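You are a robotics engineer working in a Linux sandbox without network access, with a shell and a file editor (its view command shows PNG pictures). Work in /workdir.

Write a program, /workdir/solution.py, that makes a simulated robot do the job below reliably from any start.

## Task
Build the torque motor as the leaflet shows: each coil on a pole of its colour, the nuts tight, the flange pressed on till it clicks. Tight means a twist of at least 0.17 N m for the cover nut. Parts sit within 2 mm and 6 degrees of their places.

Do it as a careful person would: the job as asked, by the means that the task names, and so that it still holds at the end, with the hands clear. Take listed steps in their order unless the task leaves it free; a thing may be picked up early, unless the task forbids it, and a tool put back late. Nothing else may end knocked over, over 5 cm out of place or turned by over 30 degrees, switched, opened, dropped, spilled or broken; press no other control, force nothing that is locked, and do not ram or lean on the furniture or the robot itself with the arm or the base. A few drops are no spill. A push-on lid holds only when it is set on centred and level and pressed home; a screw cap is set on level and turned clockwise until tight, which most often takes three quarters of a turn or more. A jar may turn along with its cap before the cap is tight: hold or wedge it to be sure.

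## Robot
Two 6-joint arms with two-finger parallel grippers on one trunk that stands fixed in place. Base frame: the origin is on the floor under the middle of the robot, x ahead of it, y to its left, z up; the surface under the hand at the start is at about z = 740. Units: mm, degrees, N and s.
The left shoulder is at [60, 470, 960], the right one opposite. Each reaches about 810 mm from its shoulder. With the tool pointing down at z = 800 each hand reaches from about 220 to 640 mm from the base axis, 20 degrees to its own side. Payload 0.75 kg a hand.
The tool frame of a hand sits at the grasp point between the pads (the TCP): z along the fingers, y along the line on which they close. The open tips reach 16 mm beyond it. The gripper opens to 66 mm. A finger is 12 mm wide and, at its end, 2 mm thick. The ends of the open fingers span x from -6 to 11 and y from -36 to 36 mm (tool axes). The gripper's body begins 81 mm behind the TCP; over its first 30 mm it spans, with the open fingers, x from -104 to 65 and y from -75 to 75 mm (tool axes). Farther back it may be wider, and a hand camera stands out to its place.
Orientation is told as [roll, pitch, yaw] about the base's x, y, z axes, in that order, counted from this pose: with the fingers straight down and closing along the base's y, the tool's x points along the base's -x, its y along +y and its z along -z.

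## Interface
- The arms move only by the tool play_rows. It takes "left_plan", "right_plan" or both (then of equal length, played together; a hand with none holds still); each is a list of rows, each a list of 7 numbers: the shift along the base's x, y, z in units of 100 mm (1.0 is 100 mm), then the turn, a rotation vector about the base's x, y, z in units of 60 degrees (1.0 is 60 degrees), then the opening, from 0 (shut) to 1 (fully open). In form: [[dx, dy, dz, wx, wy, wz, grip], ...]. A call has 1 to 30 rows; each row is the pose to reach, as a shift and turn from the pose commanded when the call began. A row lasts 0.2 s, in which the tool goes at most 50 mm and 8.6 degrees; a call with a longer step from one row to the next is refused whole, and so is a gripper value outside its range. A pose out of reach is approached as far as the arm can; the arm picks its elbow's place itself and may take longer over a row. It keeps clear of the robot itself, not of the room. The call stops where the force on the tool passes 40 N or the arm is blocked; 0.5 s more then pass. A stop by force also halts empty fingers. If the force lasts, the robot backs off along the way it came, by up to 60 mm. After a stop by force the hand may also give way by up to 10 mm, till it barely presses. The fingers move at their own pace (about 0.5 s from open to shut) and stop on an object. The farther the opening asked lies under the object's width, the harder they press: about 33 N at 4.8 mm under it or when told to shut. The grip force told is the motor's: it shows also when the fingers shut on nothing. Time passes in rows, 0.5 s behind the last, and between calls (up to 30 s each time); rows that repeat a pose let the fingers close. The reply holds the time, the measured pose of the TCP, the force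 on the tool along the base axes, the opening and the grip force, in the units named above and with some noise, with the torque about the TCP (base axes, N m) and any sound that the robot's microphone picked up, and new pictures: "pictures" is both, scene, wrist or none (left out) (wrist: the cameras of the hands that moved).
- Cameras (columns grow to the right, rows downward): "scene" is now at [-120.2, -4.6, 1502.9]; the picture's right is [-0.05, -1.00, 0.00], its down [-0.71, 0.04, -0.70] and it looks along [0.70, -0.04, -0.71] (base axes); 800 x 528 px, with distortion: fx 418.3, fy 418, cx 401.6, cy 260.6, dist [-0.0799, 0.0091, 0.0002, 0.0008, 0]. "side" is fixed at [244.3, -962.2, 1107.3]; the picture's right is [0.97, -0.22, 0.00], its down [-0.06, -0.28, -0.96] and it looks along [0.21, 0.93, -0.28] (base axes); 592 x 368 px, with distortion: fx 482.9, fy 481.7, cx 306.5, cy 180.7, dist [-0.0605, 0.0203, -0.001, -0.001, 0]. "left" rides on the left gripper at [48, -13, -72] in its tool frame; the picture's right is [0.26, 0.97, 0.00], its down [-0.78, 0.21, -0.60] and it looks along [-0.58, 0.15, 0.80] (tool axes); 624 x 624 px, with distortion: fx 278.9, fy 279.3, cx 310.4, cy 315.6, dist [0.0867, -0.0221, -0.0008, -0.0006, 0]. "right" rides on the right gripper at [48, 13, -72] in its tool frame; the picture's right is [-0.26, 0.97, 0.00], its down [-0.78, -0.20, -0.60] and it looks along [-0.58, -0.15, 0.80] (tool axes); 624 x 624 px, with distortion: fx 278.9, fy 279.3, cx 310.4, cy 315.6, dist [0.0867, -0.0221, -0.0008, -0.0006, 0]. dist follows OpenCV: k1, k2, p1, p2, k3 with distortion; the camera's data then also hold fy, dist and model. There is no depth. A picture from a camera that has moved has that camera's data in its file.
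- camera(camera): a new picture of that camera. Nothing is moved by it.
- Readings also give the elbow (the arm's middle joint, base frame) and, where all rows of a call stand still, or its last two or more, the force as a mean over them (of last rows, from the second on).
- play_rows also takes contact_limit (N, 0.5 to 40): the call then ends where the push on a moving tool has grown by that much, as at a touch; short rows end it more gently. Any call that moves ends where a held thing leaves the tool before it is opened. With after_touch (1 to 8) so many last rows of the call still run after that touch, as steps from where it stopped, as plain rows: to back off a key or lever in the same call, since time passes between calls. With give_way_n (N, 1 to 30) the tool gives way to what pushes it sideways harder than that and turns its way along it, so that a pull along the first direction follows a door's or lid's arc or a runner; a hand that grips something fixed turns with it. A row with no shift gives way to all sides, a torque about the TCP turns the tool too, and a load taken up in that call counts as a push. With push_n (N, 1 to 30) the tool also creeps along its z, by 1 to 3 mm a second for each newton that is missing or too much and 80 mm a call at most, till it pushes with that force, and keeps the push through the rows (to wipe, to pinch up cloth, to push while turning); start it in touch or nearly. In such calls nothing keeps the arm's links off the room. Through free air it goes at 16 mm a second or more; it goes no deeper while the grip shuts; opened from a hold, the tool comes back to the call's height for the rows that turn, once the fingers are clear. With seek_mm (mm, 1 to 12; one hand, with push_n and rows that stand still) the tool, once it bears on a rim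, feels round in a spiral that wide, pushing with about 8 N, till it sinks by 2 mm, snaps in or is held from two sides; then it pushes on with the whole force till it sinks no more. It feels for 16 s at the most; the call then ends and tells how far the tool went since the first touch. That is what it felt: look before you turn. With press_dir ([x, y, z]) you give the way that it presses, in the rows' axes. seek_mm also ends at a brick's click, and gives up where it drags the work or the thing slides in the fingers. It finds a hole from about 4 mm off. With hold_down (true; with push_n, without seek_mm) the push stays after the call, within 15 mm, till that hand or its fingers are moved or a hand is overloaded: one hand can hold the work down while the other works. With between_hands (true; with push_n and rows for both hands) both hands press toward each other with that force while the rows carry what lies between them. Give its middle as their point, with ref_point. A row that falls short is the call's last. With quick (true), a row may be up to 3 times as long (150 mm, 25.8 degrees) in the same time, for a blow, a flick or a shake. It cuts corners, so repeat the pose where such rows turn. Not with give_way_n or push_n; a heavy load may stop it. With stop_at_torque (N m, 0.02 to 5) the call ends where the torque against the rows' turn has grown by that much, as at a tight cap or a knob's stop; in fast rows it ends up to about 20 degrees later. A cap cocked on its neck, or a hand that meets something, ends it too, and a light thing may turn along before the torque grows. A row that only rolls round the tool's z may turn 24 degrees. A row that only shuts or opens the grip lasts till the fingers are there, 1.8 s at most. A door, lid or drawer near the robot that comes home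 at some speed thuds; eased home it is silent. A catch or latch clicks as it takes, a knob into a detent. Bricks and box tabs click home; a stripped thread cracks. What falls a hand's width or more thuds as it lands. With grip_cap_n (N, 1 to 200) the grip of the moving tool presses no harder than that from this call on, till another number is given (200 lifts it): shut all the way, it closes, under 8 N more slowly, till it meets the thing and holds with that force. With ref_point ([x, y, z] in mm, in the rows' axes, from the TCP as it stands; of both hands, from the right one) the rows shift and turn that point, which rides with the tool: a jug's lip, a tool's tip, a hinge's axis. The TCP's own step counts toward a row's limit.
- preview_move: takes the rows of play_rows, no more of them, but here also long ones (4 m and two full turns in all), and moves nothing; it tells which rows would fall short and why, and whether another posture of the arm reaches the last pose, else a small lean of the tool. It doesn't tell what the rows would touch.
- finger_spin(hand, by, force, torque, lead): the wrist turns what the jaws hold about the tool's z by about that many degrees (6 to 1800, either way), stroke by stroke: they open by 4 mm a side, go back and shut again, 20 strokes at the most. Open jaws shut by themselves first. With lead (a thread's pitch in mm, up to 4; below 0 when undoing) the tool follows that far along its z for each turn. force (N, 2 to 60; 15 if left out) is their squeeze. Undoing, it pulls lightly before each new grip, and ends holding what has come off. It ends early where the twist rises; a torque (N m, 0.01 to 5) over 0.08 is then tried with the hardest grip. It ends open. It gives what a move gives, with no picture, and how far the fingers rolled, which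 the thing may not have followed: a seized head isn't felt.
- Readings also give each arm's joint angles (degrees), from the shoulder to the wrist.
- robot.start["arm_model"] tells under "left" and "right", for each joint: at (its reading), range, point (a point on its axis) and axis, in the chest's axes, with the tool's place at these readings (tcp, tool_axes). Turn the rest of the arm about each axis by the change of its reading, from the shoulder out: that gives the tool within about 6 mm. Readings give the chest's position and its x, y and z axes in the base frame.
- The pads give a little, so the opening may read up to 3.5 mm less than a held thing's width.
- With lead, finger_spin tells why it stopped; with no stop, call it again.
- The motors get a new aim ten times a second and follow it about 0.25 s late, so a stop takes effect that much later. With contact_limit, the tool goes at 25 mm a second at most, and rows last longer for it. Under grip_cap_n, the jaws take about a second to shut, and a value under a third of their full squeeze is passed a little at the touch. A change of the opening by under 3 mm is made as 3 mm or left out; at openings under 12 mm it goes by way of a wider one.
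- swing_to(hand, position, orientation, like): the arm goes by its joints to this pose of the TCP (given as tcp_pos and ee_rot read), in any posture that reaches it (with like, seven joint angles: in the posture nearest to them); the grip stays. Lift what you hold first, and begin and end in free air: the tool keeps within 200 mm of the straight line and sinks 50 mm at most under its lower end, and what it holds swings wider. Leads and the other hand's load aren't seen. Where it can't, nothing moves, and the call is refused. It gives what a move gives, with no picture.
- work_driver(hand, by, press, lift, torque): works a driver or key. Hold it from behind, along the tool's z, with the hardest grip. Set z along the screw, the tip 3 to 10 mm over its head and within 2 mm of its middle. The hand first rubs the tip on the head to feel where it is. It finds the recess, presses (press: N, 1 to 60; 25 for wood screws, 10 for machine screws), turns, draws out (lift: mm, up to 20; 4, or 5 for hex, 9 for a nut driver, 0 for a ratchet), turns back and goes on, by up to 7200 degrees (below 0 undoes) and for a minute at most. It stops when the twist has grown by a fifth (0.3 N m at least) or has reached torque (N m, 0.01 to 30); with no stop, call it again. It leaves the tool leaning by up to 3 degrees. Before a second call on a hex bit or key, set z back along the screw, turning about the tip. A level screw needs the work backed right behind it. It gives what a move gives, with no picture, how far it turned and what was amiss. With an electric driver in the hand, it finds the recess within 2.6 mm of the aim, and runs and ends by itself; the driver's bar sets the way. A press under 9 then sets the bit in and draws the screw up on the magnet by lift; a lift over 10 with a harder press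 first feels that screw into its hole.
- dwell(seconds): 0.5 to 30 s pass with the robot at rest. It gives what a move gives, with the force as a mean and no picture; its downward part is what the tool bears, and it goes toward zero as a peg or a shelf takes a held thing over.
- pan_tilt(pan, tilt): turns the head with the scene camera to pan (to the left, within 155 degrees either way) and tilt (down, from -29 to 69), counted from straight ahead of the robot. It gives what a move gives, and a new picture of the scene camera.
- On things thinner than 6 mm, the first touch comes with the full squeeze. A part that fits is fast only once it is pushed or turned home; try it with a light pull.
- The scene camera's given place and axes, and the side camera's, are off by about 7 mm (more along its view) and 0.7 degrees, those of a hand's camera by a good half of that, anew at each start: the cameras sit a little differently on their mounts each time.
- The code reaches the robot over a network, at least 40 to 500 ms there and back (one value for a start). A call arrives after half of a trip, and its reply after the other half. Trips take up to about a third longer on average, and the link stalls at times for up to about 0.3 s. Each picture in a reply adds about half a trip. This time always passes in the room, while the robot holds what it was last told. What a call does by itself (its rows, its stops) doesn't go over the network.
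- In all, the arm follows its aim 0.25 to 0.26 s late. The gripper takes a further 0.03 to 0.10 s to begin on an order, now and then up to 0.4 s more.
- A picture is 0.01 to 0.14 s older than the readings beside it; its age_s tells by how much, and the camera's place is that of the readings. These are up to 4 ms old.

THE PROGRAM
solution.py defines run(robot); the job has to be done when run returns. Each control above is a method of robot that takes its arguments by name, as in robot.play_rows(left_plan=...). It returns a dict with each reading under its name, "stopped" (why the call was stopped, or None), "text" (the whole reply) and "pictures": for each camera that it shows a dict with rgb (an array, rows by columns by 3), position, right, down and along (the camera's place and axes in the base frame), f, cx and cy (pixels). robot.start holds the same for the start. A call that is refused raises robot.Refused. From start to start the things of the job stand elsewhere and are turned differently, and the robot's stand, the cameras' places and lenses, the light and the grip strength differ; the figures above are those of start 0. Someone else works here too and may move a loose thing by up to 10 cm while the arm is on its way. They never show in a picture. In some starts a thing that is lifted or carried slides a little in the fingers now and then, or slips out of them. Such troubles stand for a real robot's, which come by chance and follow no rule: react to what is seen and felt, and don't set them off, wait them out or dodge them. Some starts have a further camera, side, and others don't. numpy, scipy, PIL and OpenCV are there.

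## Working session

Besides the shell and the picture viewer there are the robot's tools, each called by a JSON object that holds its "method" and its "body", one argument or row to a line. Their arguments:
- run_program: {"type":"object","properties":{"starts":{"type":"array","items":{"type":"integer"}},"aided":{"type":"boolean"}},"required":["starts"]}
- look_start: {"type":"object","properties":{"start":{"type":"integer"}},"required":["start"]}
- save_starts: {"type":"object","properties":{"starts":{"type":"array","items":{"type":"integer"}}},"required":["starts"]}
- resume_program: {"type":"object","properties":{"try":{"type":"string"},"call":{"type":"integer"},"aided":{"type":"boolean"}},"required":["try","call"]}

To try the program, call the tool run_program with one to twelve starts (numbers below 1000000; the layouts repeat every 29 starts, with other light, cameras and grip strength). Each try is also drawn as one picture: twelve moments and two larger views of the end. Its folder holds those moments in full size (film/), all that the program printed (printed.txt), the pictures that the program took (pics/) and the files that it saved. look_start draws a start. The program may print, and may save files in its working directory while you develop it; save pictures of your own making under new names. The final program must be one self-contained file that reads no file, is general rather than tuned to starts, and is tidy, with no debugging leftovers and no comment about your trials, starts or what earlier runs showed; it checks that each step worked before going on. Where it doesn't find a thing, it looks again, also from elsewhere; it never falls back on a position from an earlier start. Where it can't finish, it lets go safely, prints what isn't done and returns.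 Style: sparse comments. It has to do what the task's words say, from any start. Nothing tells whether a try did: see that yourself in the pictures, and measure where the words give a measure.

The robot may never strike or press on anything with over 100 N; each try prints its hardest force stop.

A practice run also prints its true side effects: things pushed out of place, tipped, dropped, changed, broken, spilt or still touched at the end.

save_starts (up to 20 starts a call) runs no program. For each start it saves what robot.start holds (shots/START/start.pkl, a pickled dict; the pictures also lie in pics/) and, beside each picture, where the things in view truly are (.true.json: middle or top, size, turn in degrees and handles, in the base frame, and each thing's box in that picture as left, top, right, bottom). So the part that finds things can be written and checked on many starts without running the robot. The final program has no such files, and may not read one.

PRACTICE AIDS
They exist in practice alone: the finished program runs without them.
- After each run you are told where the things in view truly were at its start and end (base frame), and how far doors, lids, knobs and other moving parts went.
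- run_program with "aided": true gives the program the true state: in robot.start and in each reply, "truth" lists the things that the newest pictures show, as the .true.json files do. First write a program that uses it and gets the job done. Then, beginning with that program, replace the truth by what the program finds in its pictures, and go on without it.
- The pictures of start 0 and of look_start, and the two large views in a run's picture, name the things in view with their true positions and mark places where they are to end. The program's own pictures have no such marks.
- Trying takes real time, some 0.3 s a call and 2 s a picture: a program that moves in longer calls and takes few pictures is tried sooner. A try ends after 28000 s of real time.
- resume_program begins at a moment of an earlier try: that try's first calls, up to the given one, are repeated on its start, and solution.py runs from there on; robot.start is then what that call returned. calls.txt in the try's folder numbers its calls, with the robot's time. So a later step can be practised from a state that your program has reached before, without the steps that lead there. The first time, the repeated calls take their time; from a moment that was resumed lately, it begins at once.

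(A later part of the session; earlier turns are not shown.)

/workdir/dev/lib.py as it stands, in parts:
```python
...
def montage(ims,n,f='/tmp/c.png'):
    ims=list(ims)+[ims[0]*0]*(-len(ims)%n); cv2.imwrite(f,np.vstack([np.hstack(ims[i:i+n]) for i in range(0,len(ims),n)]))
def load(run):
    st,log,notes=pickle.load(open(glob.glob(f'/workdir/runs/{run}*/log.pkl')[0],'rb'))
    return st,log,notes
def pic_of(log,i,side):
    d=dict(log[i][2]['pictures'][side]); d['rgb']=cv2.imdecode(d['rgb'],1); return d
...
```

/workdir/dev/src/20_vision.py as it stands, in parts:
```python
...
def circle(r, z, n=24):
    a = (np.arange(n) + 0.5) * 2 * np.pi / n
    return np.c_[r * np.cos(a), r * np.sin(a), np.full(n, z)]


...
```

View /tmp/c.png

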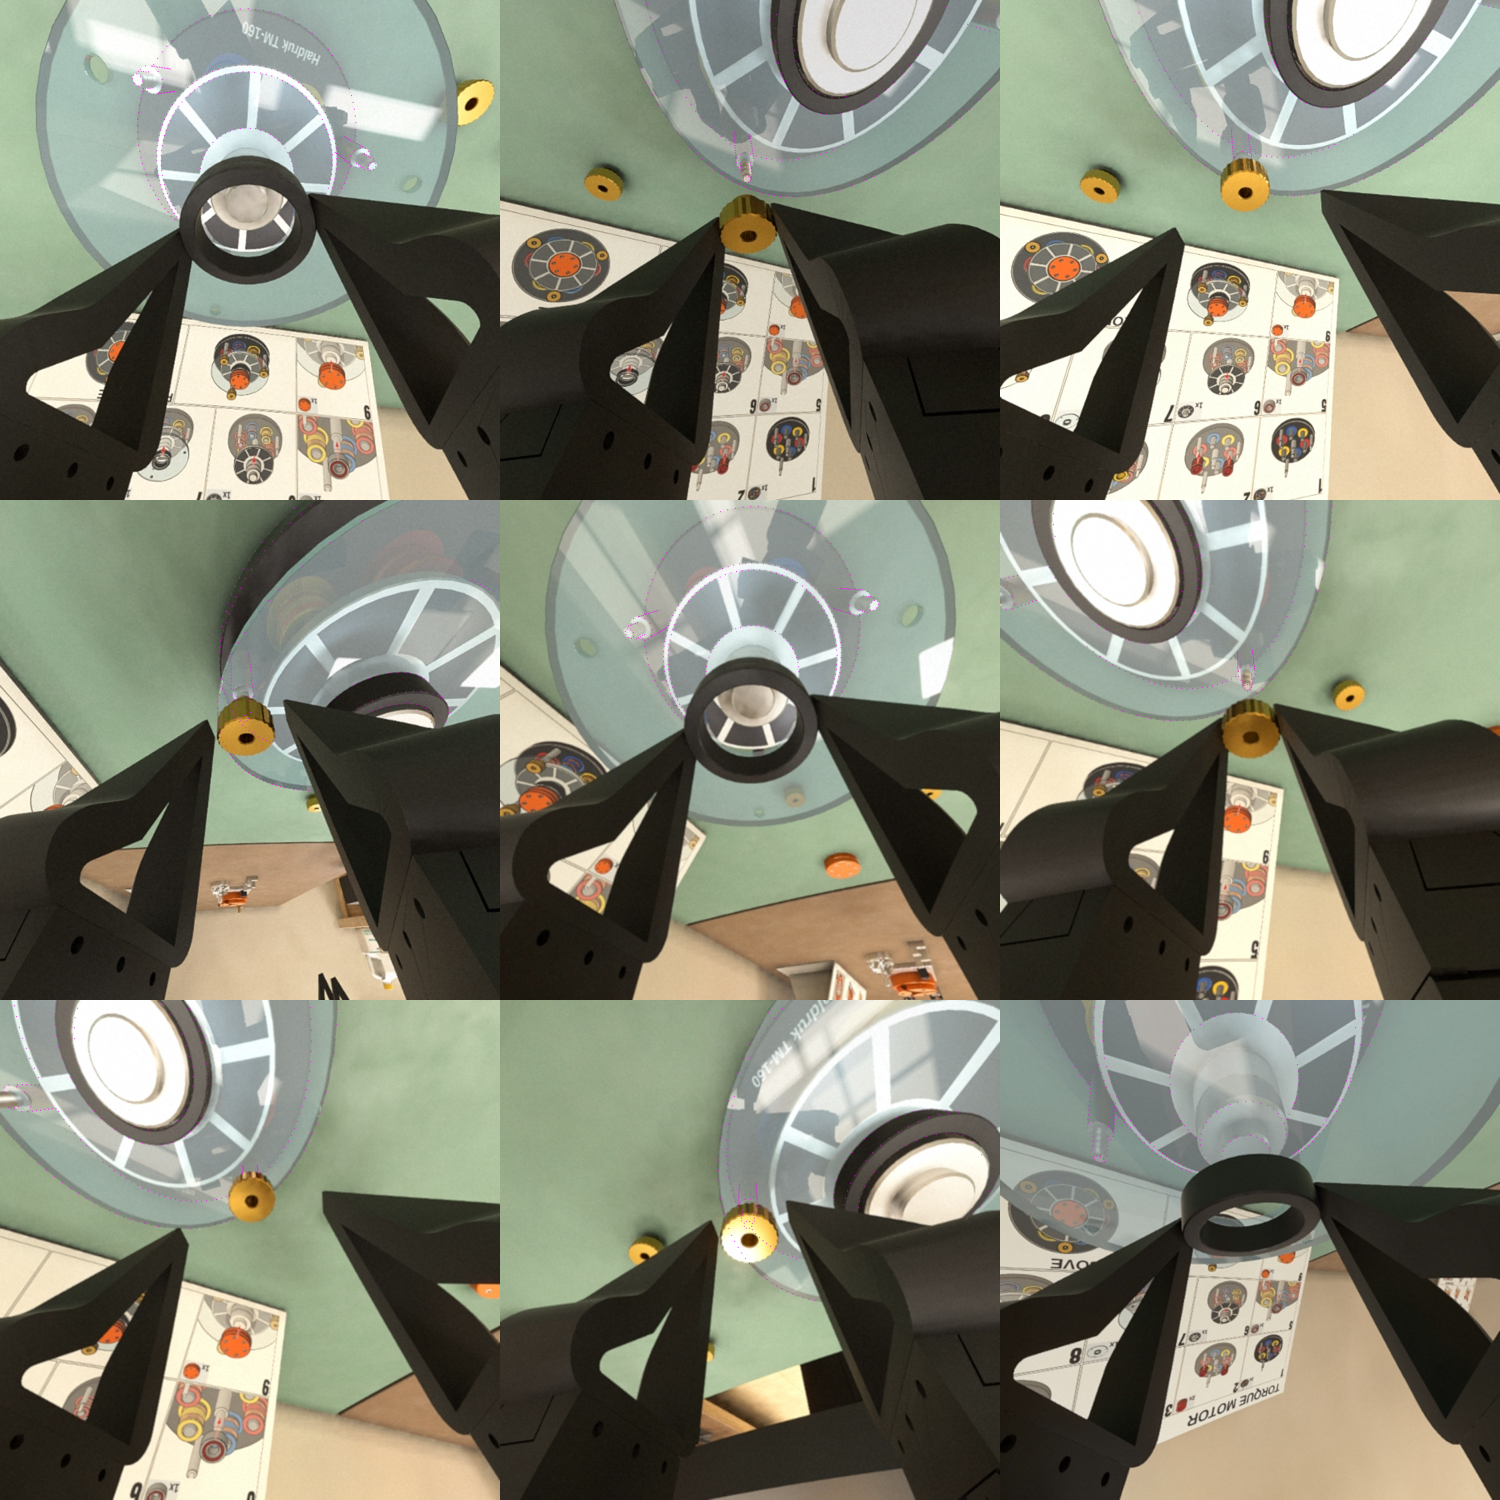

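```bash
cd /workdir; cat >> dev/lib.py <<'E'
def full(items,n=3,size=440,f='/tmp/c.png'):
    ims=[]
    for run,call,tg in items:
        st,log,notes=load(run); ns=[x for x in notes if x[0]==call and tg in x[1]]
        side=[k for k in log[call-1][2]['pictures']][0]
        im=cv2.resize(pic_of(log,call-1,side)['rgb'][...,::-1],None,fx=2,fy=2)
        for note in ns:
            for x in note[3]: cv2.circle(im,tuple(np.round(x*2+.5).astype(int).tolist()),2,(255,0,255),-1)
        im=cv2.resize(im,(size,size),interpolation=cv2.INTER_AREA); cv2.putText(im,f'{run[4:]} {call} '+' '.join(f'{x[8]:.2f}' for x in ns),(3,14),0,.5,(255,255,255),1); ims.append(im)
    montage(ims,n,f)
E
grep -h -A1 "held magnet" runs/023_start{21,15,11,14,22,28}/out.txt | grep -E "sight|held" | awk '{print $1,$3,$(NF-6),$(NF-5)}' | tr '\n' ';' | cut -c1-1500
python -c "
exec(open('/workdir/dev/lib.py').read())
full([('023_start2',219,''),('023_start3',273,''),('023_start25',322,''),('023_start25',369,'')],n=4,size=390)"
```

```text
[206 held sup 0.70/222;[222 held sup 0.70/245;[222 sight sup 0.65/105;[224 held sup 0.71/245;[224 sight sup 0.57/168;[288 held sup 0.62/269;[288 sight sup 0.58/193;[290 held sup 0.65/269;[290 sight sup 0.66/187;[301 held sup 0.66/275;[301 sight sup 0.60/287;[303 held sup 0.69/275;[303 sight sup 0.56/275;[255 held sup 0.60/260;[255 sight sup 0.66/50;[257 held sup 0.58/260;[257 sight sup 0.69/77;[452 held sup 0.47/284;[452 sight sup 0.60/30;[454 held sup 0.46/284;[454 sight sup 0.40/25;[283 held sup 0.72/249;[283 sight sup 0.56/191;[285 held sup 0.72/250;[285 sight sup 0.56/194;Traceback (most recent call last):
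  File "<string>", line 3, in <module>
    full([('023_start2',219,''),('023_start3',273,''),('023_start25',322,''),('023_start25',369,'')],n=4,size=390)
    ~~~~^^^^^^^^^^^^^^^^^^^^^^^^^^^^^^^^^^^^^^^^^^^^^^^^^^^^^^^^^^^^^^^^^^^^^^^^^^^^^^^^^^^^^^^^^^^^^^^^^^^^^^^^^^
  File "<string>", line 48, in full
IndexError: list index out of range
```

View /tmp/c.png

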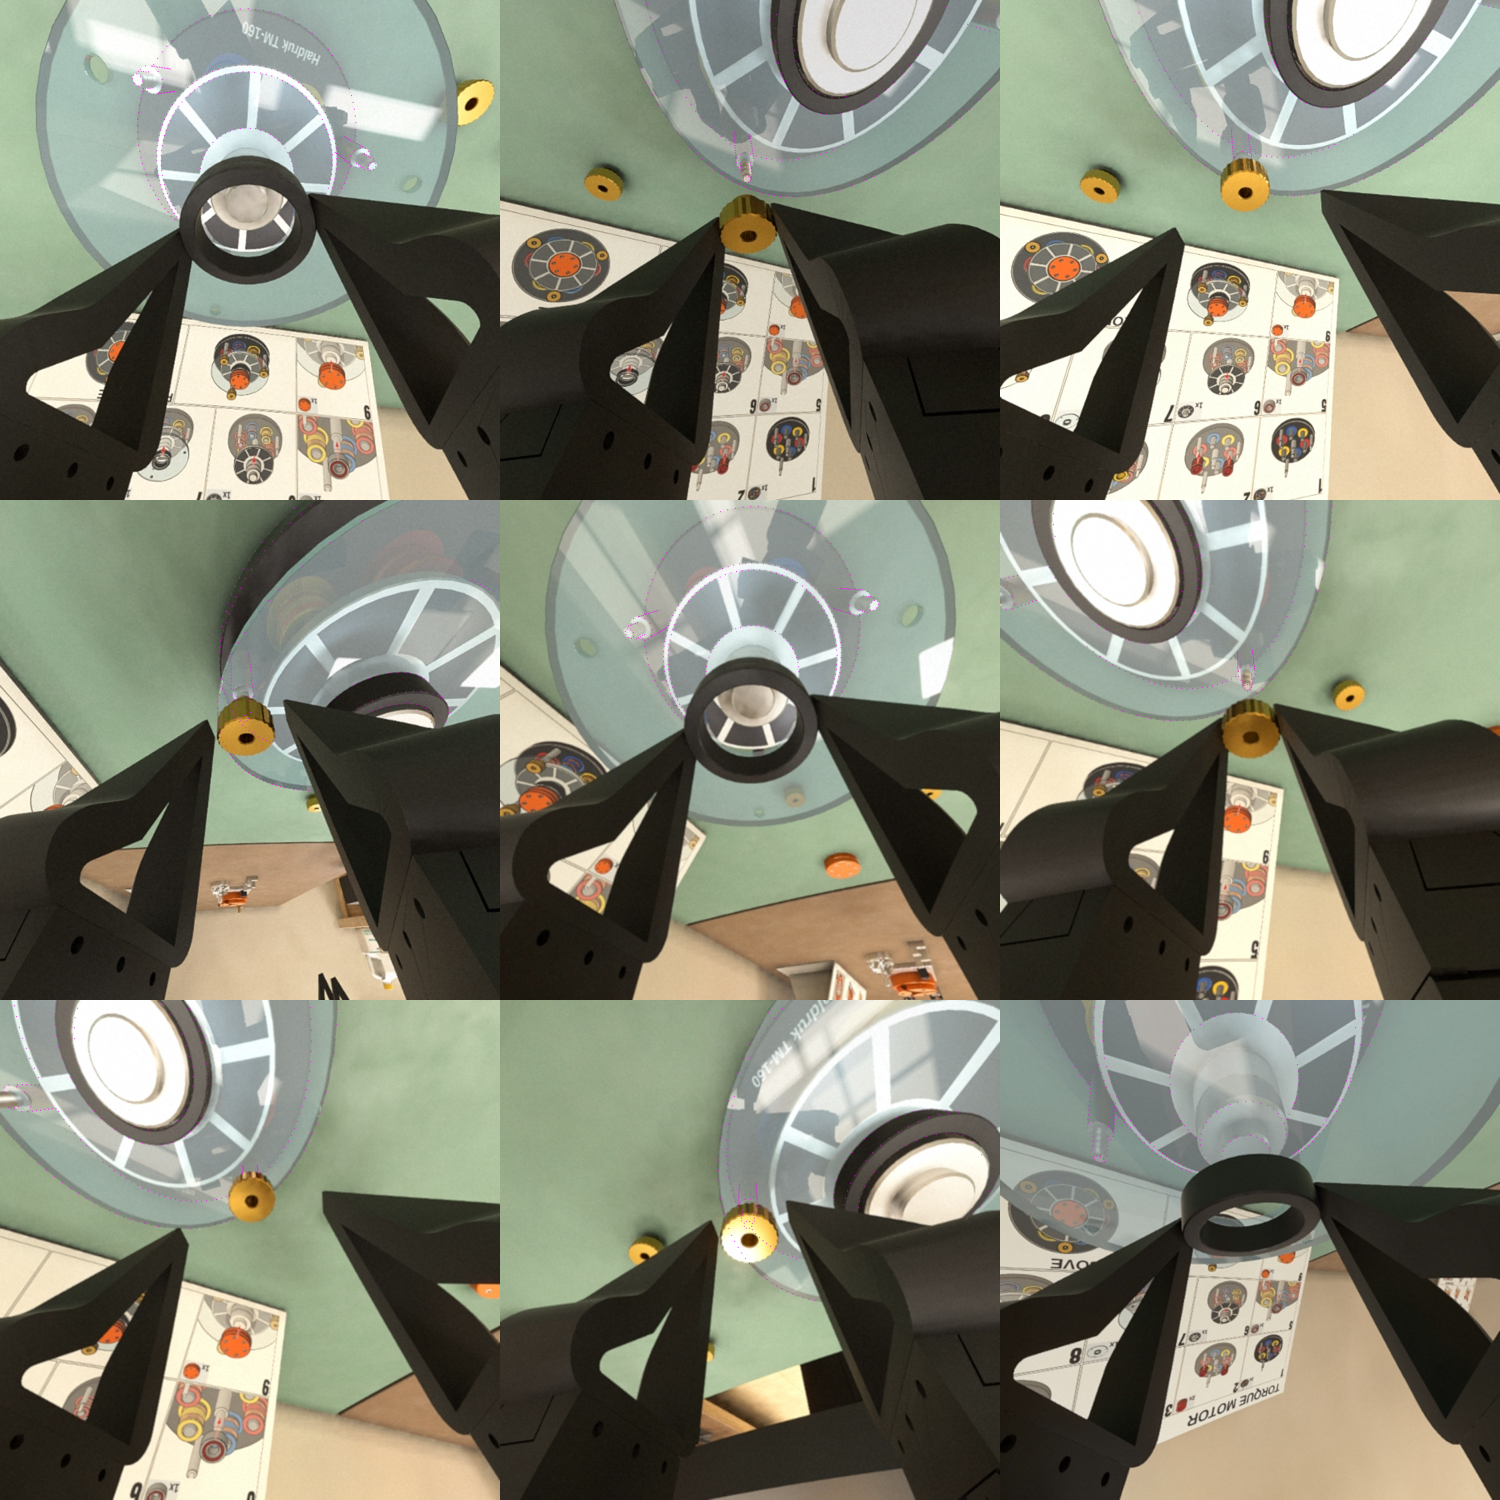

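```bash
cd /workdir && ls dev dev/src && wc -l dev/src/*.py && cat dev/build.sh && cat dev/src/10_arm.py
```

```text
dev:
an1.py
an2.py
an3.py
an4.py
an5.py
an6.py
build.sh
calls.py
crop.py
debug.py
exp_seq.py
explib.py
explib2.py
geo2.py
geo_finger.py
geo_finger2.py
geo_finger3.py
geo_parts.py
geo_stator.py
ins_stats.py
kin.py
lag.py
layouts.pkl
lib.py
lib0.py
src
src_v1
test_plan.py
vis0.py

dev/src:
10_arm.py
20_vision.py
25_parts.py
30_hand.py
40_motor.py
50_plan.py
60_work.py
  328 dev/src/10_arm.py
  198 dev/src/20_vision.py
  116 dev/src/25_parts.py
  153 dev/src/30_hand.py
  144 dev/src/40_motor.py
  142 dev/src/50_plan.py
  472 dev/src/60_work.py
 1553 total
#!/bin/sh
# build.sh final | dev [experiment.py]
cd /workdir
if [ "$1" = final ]; then cat dev/src/*.py > solution.py; else cat dev/src/*.py dev/debug.py $2 > solution.py; fi
python -c "import ast;ast.parse(open('/workdir/solution.py').read())"
"""Builds the torque motor: coils, bearing, rotor, cover, nuts and flange, in the leaflet's order."""
import itertools
from contextlib import suppress
from dataclasses import dataclass

import cv2
import numpy as np
from scipy.spatial.transform import Rotation

rad, deg, norm = np.radians, np.degrees, np.linalg.norm
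EYE = np.eye(3)
UP = EYE[2]
FLAT = np.array([1.0, 1.0, 0.0])
DOWN = np.diag([-1.0, 1.0, -1.0])
TABLE = 740.0


class Trouble(Exception):
    """A step did not work out."""


class Stopped(Trouble):
    """A move ended before its last row."""


class Overload(Stopped):
    """A move ended at the force limit, which the joints' friction alone can trip far out."""


def turn(v):
    return cv2.Rodrigues(np.array(v, float))[0]


def rotvec(R):
    v = np.array([R[2, 1] - R[1, 2], R[0, 2] - R[2, 0], R[1, 0] - R[0, 1]]) / 2
    cosine = (np.trace(R) - 1) / 2
    if cosine < -0.9:
        return Rotation.from_matrix(R).as_rotvec()
    return v * np.arctan2(norm(v), cosine) / (norm(v) + 1e-15)


def wrap(a, period=2 * np.pi):
    return (a + period / 2) % period - period / 2


def bearing_of(v):
    return np.arctan2(v[1], v[0])


def polar(r, a, z=0.0):
    return np.array([r * np.cos(a), r * np.sin(a), z])


def attitude(heading, lean=0.0):
    """Tool axes with the hand camera facing `heading` and the fingers leaning that way."""
    return turn(UP * heading) @ turn([0, -lean, 0]) @ DOWN


def heading_of(R):
    return bearing_of(np.cross(R[:, 1], UP))


def righting(axis):
    """The smallest turn that makes `axis` vertical."""
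    v = np.cross(axis, UP)
    return turn(v / (norm(v) + 1e-12) * np.arctan2(norm(v), axis[2]))


def slant(axis):
    return deg(np.arccos(np.clip(axis[2], -1, 1)))


def between(a, b, share):
    return a[0] + (b[0] - a[0]) * share, turn(rotvec(b[1] @ a[1].T) * share) @ a[1]


# ---------------------------------------------------------------- arms

JOINTS = [0, 1, 3, 4, 5, 6]
FRICTION = rad([0.12, 0.6, 0.35, 0.09, 0.14, 0.15])
FRICTION_PER_MM = rad([0, 0.001, 0, 0, 0, 0])
SAG_PER_MM = rad([0, 0.0027, 0.0012, 0, 0.0013, 0])
YIELD_PER_NMM = rad(1e-3 / np.array([2.0, 2.3, 5.0, 0.6, 2.0, 0.3]))
SCATTER = rad([0.08, 0.16, 0.25, 0.12, 0.2, 0.16])
SUBSETS = [list(s) for n in range(1, 7) for s in itertools.combinations(range(6), n)]
SHOULDER = np.eye(6)[1]
FULL_OPEN = 66.0
FOREHAND = 200.0
UPPER_ARM, FOREARM = 306.0, 300.0
MOST_STRETCH = 597.0
MOST_STRAIN = 11.7


class Link:
    """The robot with its newest readings."""

    def __init__(self, robot):
        self.robot, self.reading, self.arms = robot, dict(robot.start), []
        self.clicks = 0

    def call(self, name, **arguments):
        try:
            reply = getattr(self.robot, name)(**arguments)
        except self.robot.Refused as refusal:
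            raise Trouble(f'{name} was refused: {refusal}')
        self.reading.update(reply)
        self.clicks += any(sound in str(reply.get('heard')) for sound in ('click', 'snap'))
        for arm in self.arms:
            arm.update()
        return reply


class Arm:
    """One arm, steered joint by joint so that friction, sag and encoder offsets are made up for."""

    def __init__(self, link, side):
        self.link, self.side = link, side
        model = link.reading['arm_model'][side]
        chest = np.array(link.reading['chest position'])
        self.zero = rad(np.array(model['at'])[JOINTS])
        self.limits = rad(np.array(model['range'])[JOINTS])
        self.points = np.array(model['point'])[JOINTS] + chest
        self.axes = np.array(model['axis'])[JOINTS]
        self.axes /= norm(self.axes, axis=1)[:, None]
        self.home = (np.array(model['tcp']) + chest, Rotation.from_matrix(np.array(model['tool_axes']).T).as_matrix())
        self.shoulder = self.points[1]
        self.offsets = np.zeros(6)
        self.sag = np.zeros(6)
        self.load = 0.0
        self.grip = 1.0
        self.aim = None
        self.update()

    def forward(self, q):
        R, t, axes, points = EYE, np.zeros(3), np.empty((6, 3)), np.empty((6, 3))
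        for i, (a, p, angle) in enumerate(zip(self.axes, self.points, q - self.zero)):
            axes[i], points[i] = R @ a, R @ p + t
            R = R @ turn(a * angle)
            t = points[i] - R @ p
        P = R @ self.home[0] + t
        return P, R @ self.home[1], np.vstack([np.cross(axes, P - points).T, axes.T])

    def true(self, q):
        return self.forward(q + self.offsets)

    def inverse(self, P, R, q=None):
        """Joint readings at which the tool is truly at (P, R), or None."""
        if q is None:
            waist = self.outward(P - FOREHAND * R[:, 2])
            q = np.array([waist, 0.4, 1.4, 0, 1.2, wrap(waist - heading_of(R))])
        weights = np.array([1, 1, 1, 1e4, 1e4, 1e4])
        for n in range(30):
            p, r, J = self.true(q)
            e = np.r_[P - p, rotvec(R @ r.T)]
            if norm(e[:3]) < 0.02 and norm(e[3:]) < (1e-4 if n < 15 else 0.03):
                inside = (q > self.limits[:, 0] + rad([3, 3, 14, 3, 3, 3])) & (q < self.limits[:, 1] - rad([3, 0, 3, 3, 3, 3]))
                return q if inside.all() else None
            d = np.linalg.solve(J.T @ (J * weights[:, None]) + 30 * np.eye(6), J.T @ (e * weights))
            q = q + d / max(1.0, np.abs(d).max() / 0.4)
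        return None

    def update(self):
        r, side = self.link.reading, self.side
        told = rad(np.array(r[side + '_joint angles'])[JOINTS])
        P, R, J = self.forward(told)
        seen = Rotation.from_euler('xyz', r[side + '_ee_rot'], degrees=True).as_matrix() @ DOWN
        e = np.r_[(r[side + '_tcp_pos'] - P) / 100, rotvec(seen @ R.T), np.zeros(6)]
        self.q = told + np.linalg.lstsq(np.vstack([J[:3] / 100, J[3:], np.eye(6)]), e, rcond=None)[0]
        self.P, self.R, self.J = self.true(self.q)
        self.opening = r[side + '_opening']
        self.torque = np.array(r[side + '_ft_torque'])

    def outward(self, P):
        return bearing_of(P[:2] - self.shoulder[:2])

    def stretch(self, P, R):
        return norm(P - FOREHAND * R[:, 2] - self.shoulder)

    def elevation(self, P, R):
        """The upper arm's angle above the level."""
        wrist = P - FOREHAND * R[:, 2] - self.shoulder
        cosine = (UPPER_ARM ** 2 + wrist @ wrist - FOREARM ** 2) / (2 * UPPER_ARM * norm(wrist))
        return np.arcsin(wrist[2] / norm(wrist)) + np.arccos(min(cosine, 1))

    def shoulder_room(self, P, R):
        """Degrees by which the shoulder could still sink."""
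        return deg(self.limits[1, 1] - self.zero[1] + self.offsets[1] + self.elevation(P, R) - self.elevation(*self.home))

    def strain(self, P, R, load):
        """Gravity's torque on the shoulder in N m; near MOST_STRAIN the shoulder can hardly lift."""
        wrist, tool = (norm((point - self.shoulder)[:2]) for point in (P - FOREHAND * R[:, 2], P))
        return (8.27 * UPPER_ARM * np.cos(self.elevation(P, R)) + 8.65 * wrist + (5.2 + load) * tool) / 1000

    def raised(self, P, R, floor):
        """The point P lifted to the height `floor` and drawn in as far as the arm's length needs."""
        wrist = np.r_[P[:2], max(P[2], floor)] - FOREHAND * R[:, 2] - self.shoulder
        wrist[:2] *= min(1.0, np.sqrt(MOST_STRETCH ** 2 - wrist[2] ** 2) / norm(wrist[:2]))
        return wrist + FOREHAND * R[:, 2] + self.shoulder

    def order(self, q, way=0.0, push=0.0):
        """The pose to ask for, so that joints turning the given ways come to q and press down with `push`."""
        lever = -self.forward(q)[2][2]
        lead = way * (FRICTION + FRICTION_PER_MM * lever)
        return self.forward(q + lead - self.sag + lever * (YIELD_PER_NMM * (push - self.load) - SAG_PER_MM))[:2]

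    def resync(self):
        """Gives an absolute aim, as the aim is not known at the start or after a stop."""
        P, R = self.order(self.q)
        angles = Rotation.from_matrix(R @ DOWN).as_euler('xyz', degrees=True)
        self.link.call('swing_to', hand=self.side, position=P.tolist(), orientation=angles.tolist(),
                       like=np.insert(deg(self.q), 2, 0.0).tolist())
        self.aim = P, R

    def play(self, aims, opening=None, pictures='none', **options):
        """Sets the opening, then plays the poses as rows."""
        if self.aim is None:
            self.resync()
        steps, last = [self.aim] if opening is not None or not aims else [], self.aim
        if opening is not None:
            self.grip = float(np.clip(opening / FULL_OPEN, 0, 1))
        for aim in aims:
            n = int(max(norm(aim[0] - last[0]) / 44, deg(norm(rotvec(aim[1] @ last[1].T))) / 8.2)) + 1
            steps += [between(last, aim, (k + 1) / n) for k in range(n)]
            last = aim
        for i in range(0, len(steps), 30):
            (P0, R0), part = self.aim, steps[i:i + 30]
            rows = [[*np.round(np.r_[(P - P0) / 100, deg(rotvec(R @ R0.T)) / 60], 7).tolist(), self.grip] for P, R in part]
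            stopped = self.link.call('play_rows', **{self.side + '_plan': rows}, pictures=pictures, **options)['stopped']
            self.aim = None if stopped else part[-1]
            if stopped:
                raise (Overload if 'force' in stopped or 'blocked' in stopped else Stopped)(stopped)

    def follow(self, path, learn=True, slower=1, **options):
        """Runs through joint targets, each joint aimed ahead by its friction."""
        start, last, aims = self.q, self.q, []
        for q in path:
            way = np.where(np.abs(q - last) > rad(0.02), np.sign(q - last), 0)
            climb = rad(max(0.35, 3 * (MOST_STRAIN - self.strain(*self.true(last)[:2], self.load))))
            rows = slower * max(1, int(np.ceil((last[1] - q[1]) / climb)))
            aims += [self.order(step, way) for step in np.linspace(last, q, rows + 1)[1:]]
            last = q
        self.play(aims, **options)
        if learn and np.abs(self.q - last).max() < rad(1.5):
            miss = np.clip(self.q - last, -rad(0.6), rad(0.6))
            self.sag += miss * np.where((way == 0) | (np.abs(self.q - start) < rad(0.04)), 0.08, 0.15)

    def persist(self, plan, **options):
        """Follows a planned path, and after an overload once more and slowly."""
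        try:
            self.follow(self.eased(plan()), **options)
        except Overload:
            self.follow(self.eased(plan()), slower=3, **options)

    def line(self, waypoints, speed):
        """Joint targets along straight lines through true poses, `speed` mm a row."""
        path, q, last = [], self.q, (self.P, self.R)
        for pose in waypoints:
            n = int(max(norm(pose[0] - last[0]) / speed, deg(norm(rotvec(pose[1] @ last[1].T))) / 7.6)) + 1
            for k in range(n):
                q = self.inverse(*between(last, pose, (k + 1) / n), q)
                if q is None:
                    raise Trouble(f'the {self.side} arm cannot reach {np.round(pose[0])}')
                path.append(q)
            last = pose
        return path

    def eased(self, path):
        before = path[-2] if len(path) > 1 else self.q
        long = norm(self.true(path[-1])[0] - self.true(before)[0]) > 12
        return path[:-1] + [0.75 * path[-1] + 0.25 * before] * int(long) + path[-1:]

    def go(self, P, R, speed=25.0, **options):
        self.persist(lambda: self.line([(P, R)], speed), **options)

    def lift(self, height, speed=10.0):
        P, R = self.raised(self.P, self.R, self.P[2] + height), self.R
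        for _ in range(4):
            if self.P[2] < P[2] - 0.35 * height:
                self.go(P, R, speed)

    def route(self, P, R, floor):
        """Up to the height `floor`, over to (P, R) joint by joint, and down."""
        path = self.line([(self.raised(self.P, self.R, floor), self.R)], 25) if self.P[2] < floor - 8 else []
        first, end = path[-1] if path else self.q, self.inverse(P, R)
        above = self.inverse(self.raised(P, R, floor), R, end)
        if end is None or above is None:
            raise Trouble(f'the {self.side} arm cannot reach {np.round(P)}')
        n = int(max(np.abs(above - first).max() / rad(7), norm(self.true(above)[0] - self.true(first)[0]) / 36)) + 1
        for q in np.linspace(first, above, n + 1)[1:]:
            p, r, _ = self.true(q)
            higher = self.inverse(self.raised(p, r, floor), r, q) if p[2] < floor - 8 else q
            path.append(q if higher is None else higher)
        if P[2] < floor:
            path += list(np.linspace(above, end, int((floor - P[2]) / 18) + 2)[1:])
        return path

    def travel(self, P, R, floor, **options):
        self.persist(lambda: self.route(P, R, floor), **options)

    def jacobian(self, tip):
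        return np.vstack([self.J[:3] + np.cross(self.J[3:].T, self.R @ tip).T, self.J[3:]])

    def nudge(self, tip, depth, shift=np.zeros(3), spin=0.0):
        """Moves the tool point `tip` by `depth` with the shoulder alone, and by `shift` and `spin` without the elbow."""
        J, joints = self.jacobian(tip), np.eye(6)[[0, 1, 3, 4, 5]]
        weights = np.diag([1, 1, 1, 25, 25, 60])
        d = np.linalg.lstsq(weights @ J @ joints.T, weights @ np.r_[shift, 0, 0, spin], rcond=None)[0] @ joints
        q = self.q + d - SHOULDER * depth / J[2, 1]
        with suppress(Overload):
            self.follow([(self.q + q) / 2] * int(norm(shift) > 3) + [q], learn=False)

    def settle(self, P, R, tip, side=0.5, height=1.5, tilt=0.8, spin=3.0, tries=12, along=UP):
        """Nudges as few joints as needed until the tool point `tip` is where it is in the pose (P, R)."""
        weights = np.diag(1 / np.array([side, side, height, rad(tilt), rad(tilt), rad(spin)]))
        weights[:2, 2] = -along[:2] / along[2] / side
        for attempt in range(tries + 1):
            e = weights @ np.r_[P + R @ tip - self.P - self.R @ tip, rotvec(R @ self.R.T)]
            off = max(norm(e[:2]), abs(e[2]), norm(e[3:5]), abs(e[5]))
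            if off < max(1, 2 * attempt / tries) or attempt == tries:
                return off
            J, options = weights @ self.jacobian(tip), []
            for s in SUBSETS:
                d = np.linalg.solve(J[:, s].T @ J[:, s] + 200 * np.eye(len(s)), J[:, s].T @ e)
                risk = np.minimum((J[:, s] ** 2).sum(0) * SCATTER[s] ** 2, 2.0).sum()
                options.append((norm(e - J[:, s] @ d) ** 2 + 0.15 * risk, s, d))
            _, s, d = min(options, key=lambda o: o[0])
            with suppress(Overload):
                self.follow([self.q + d @ np.eye(6)[s]])
```

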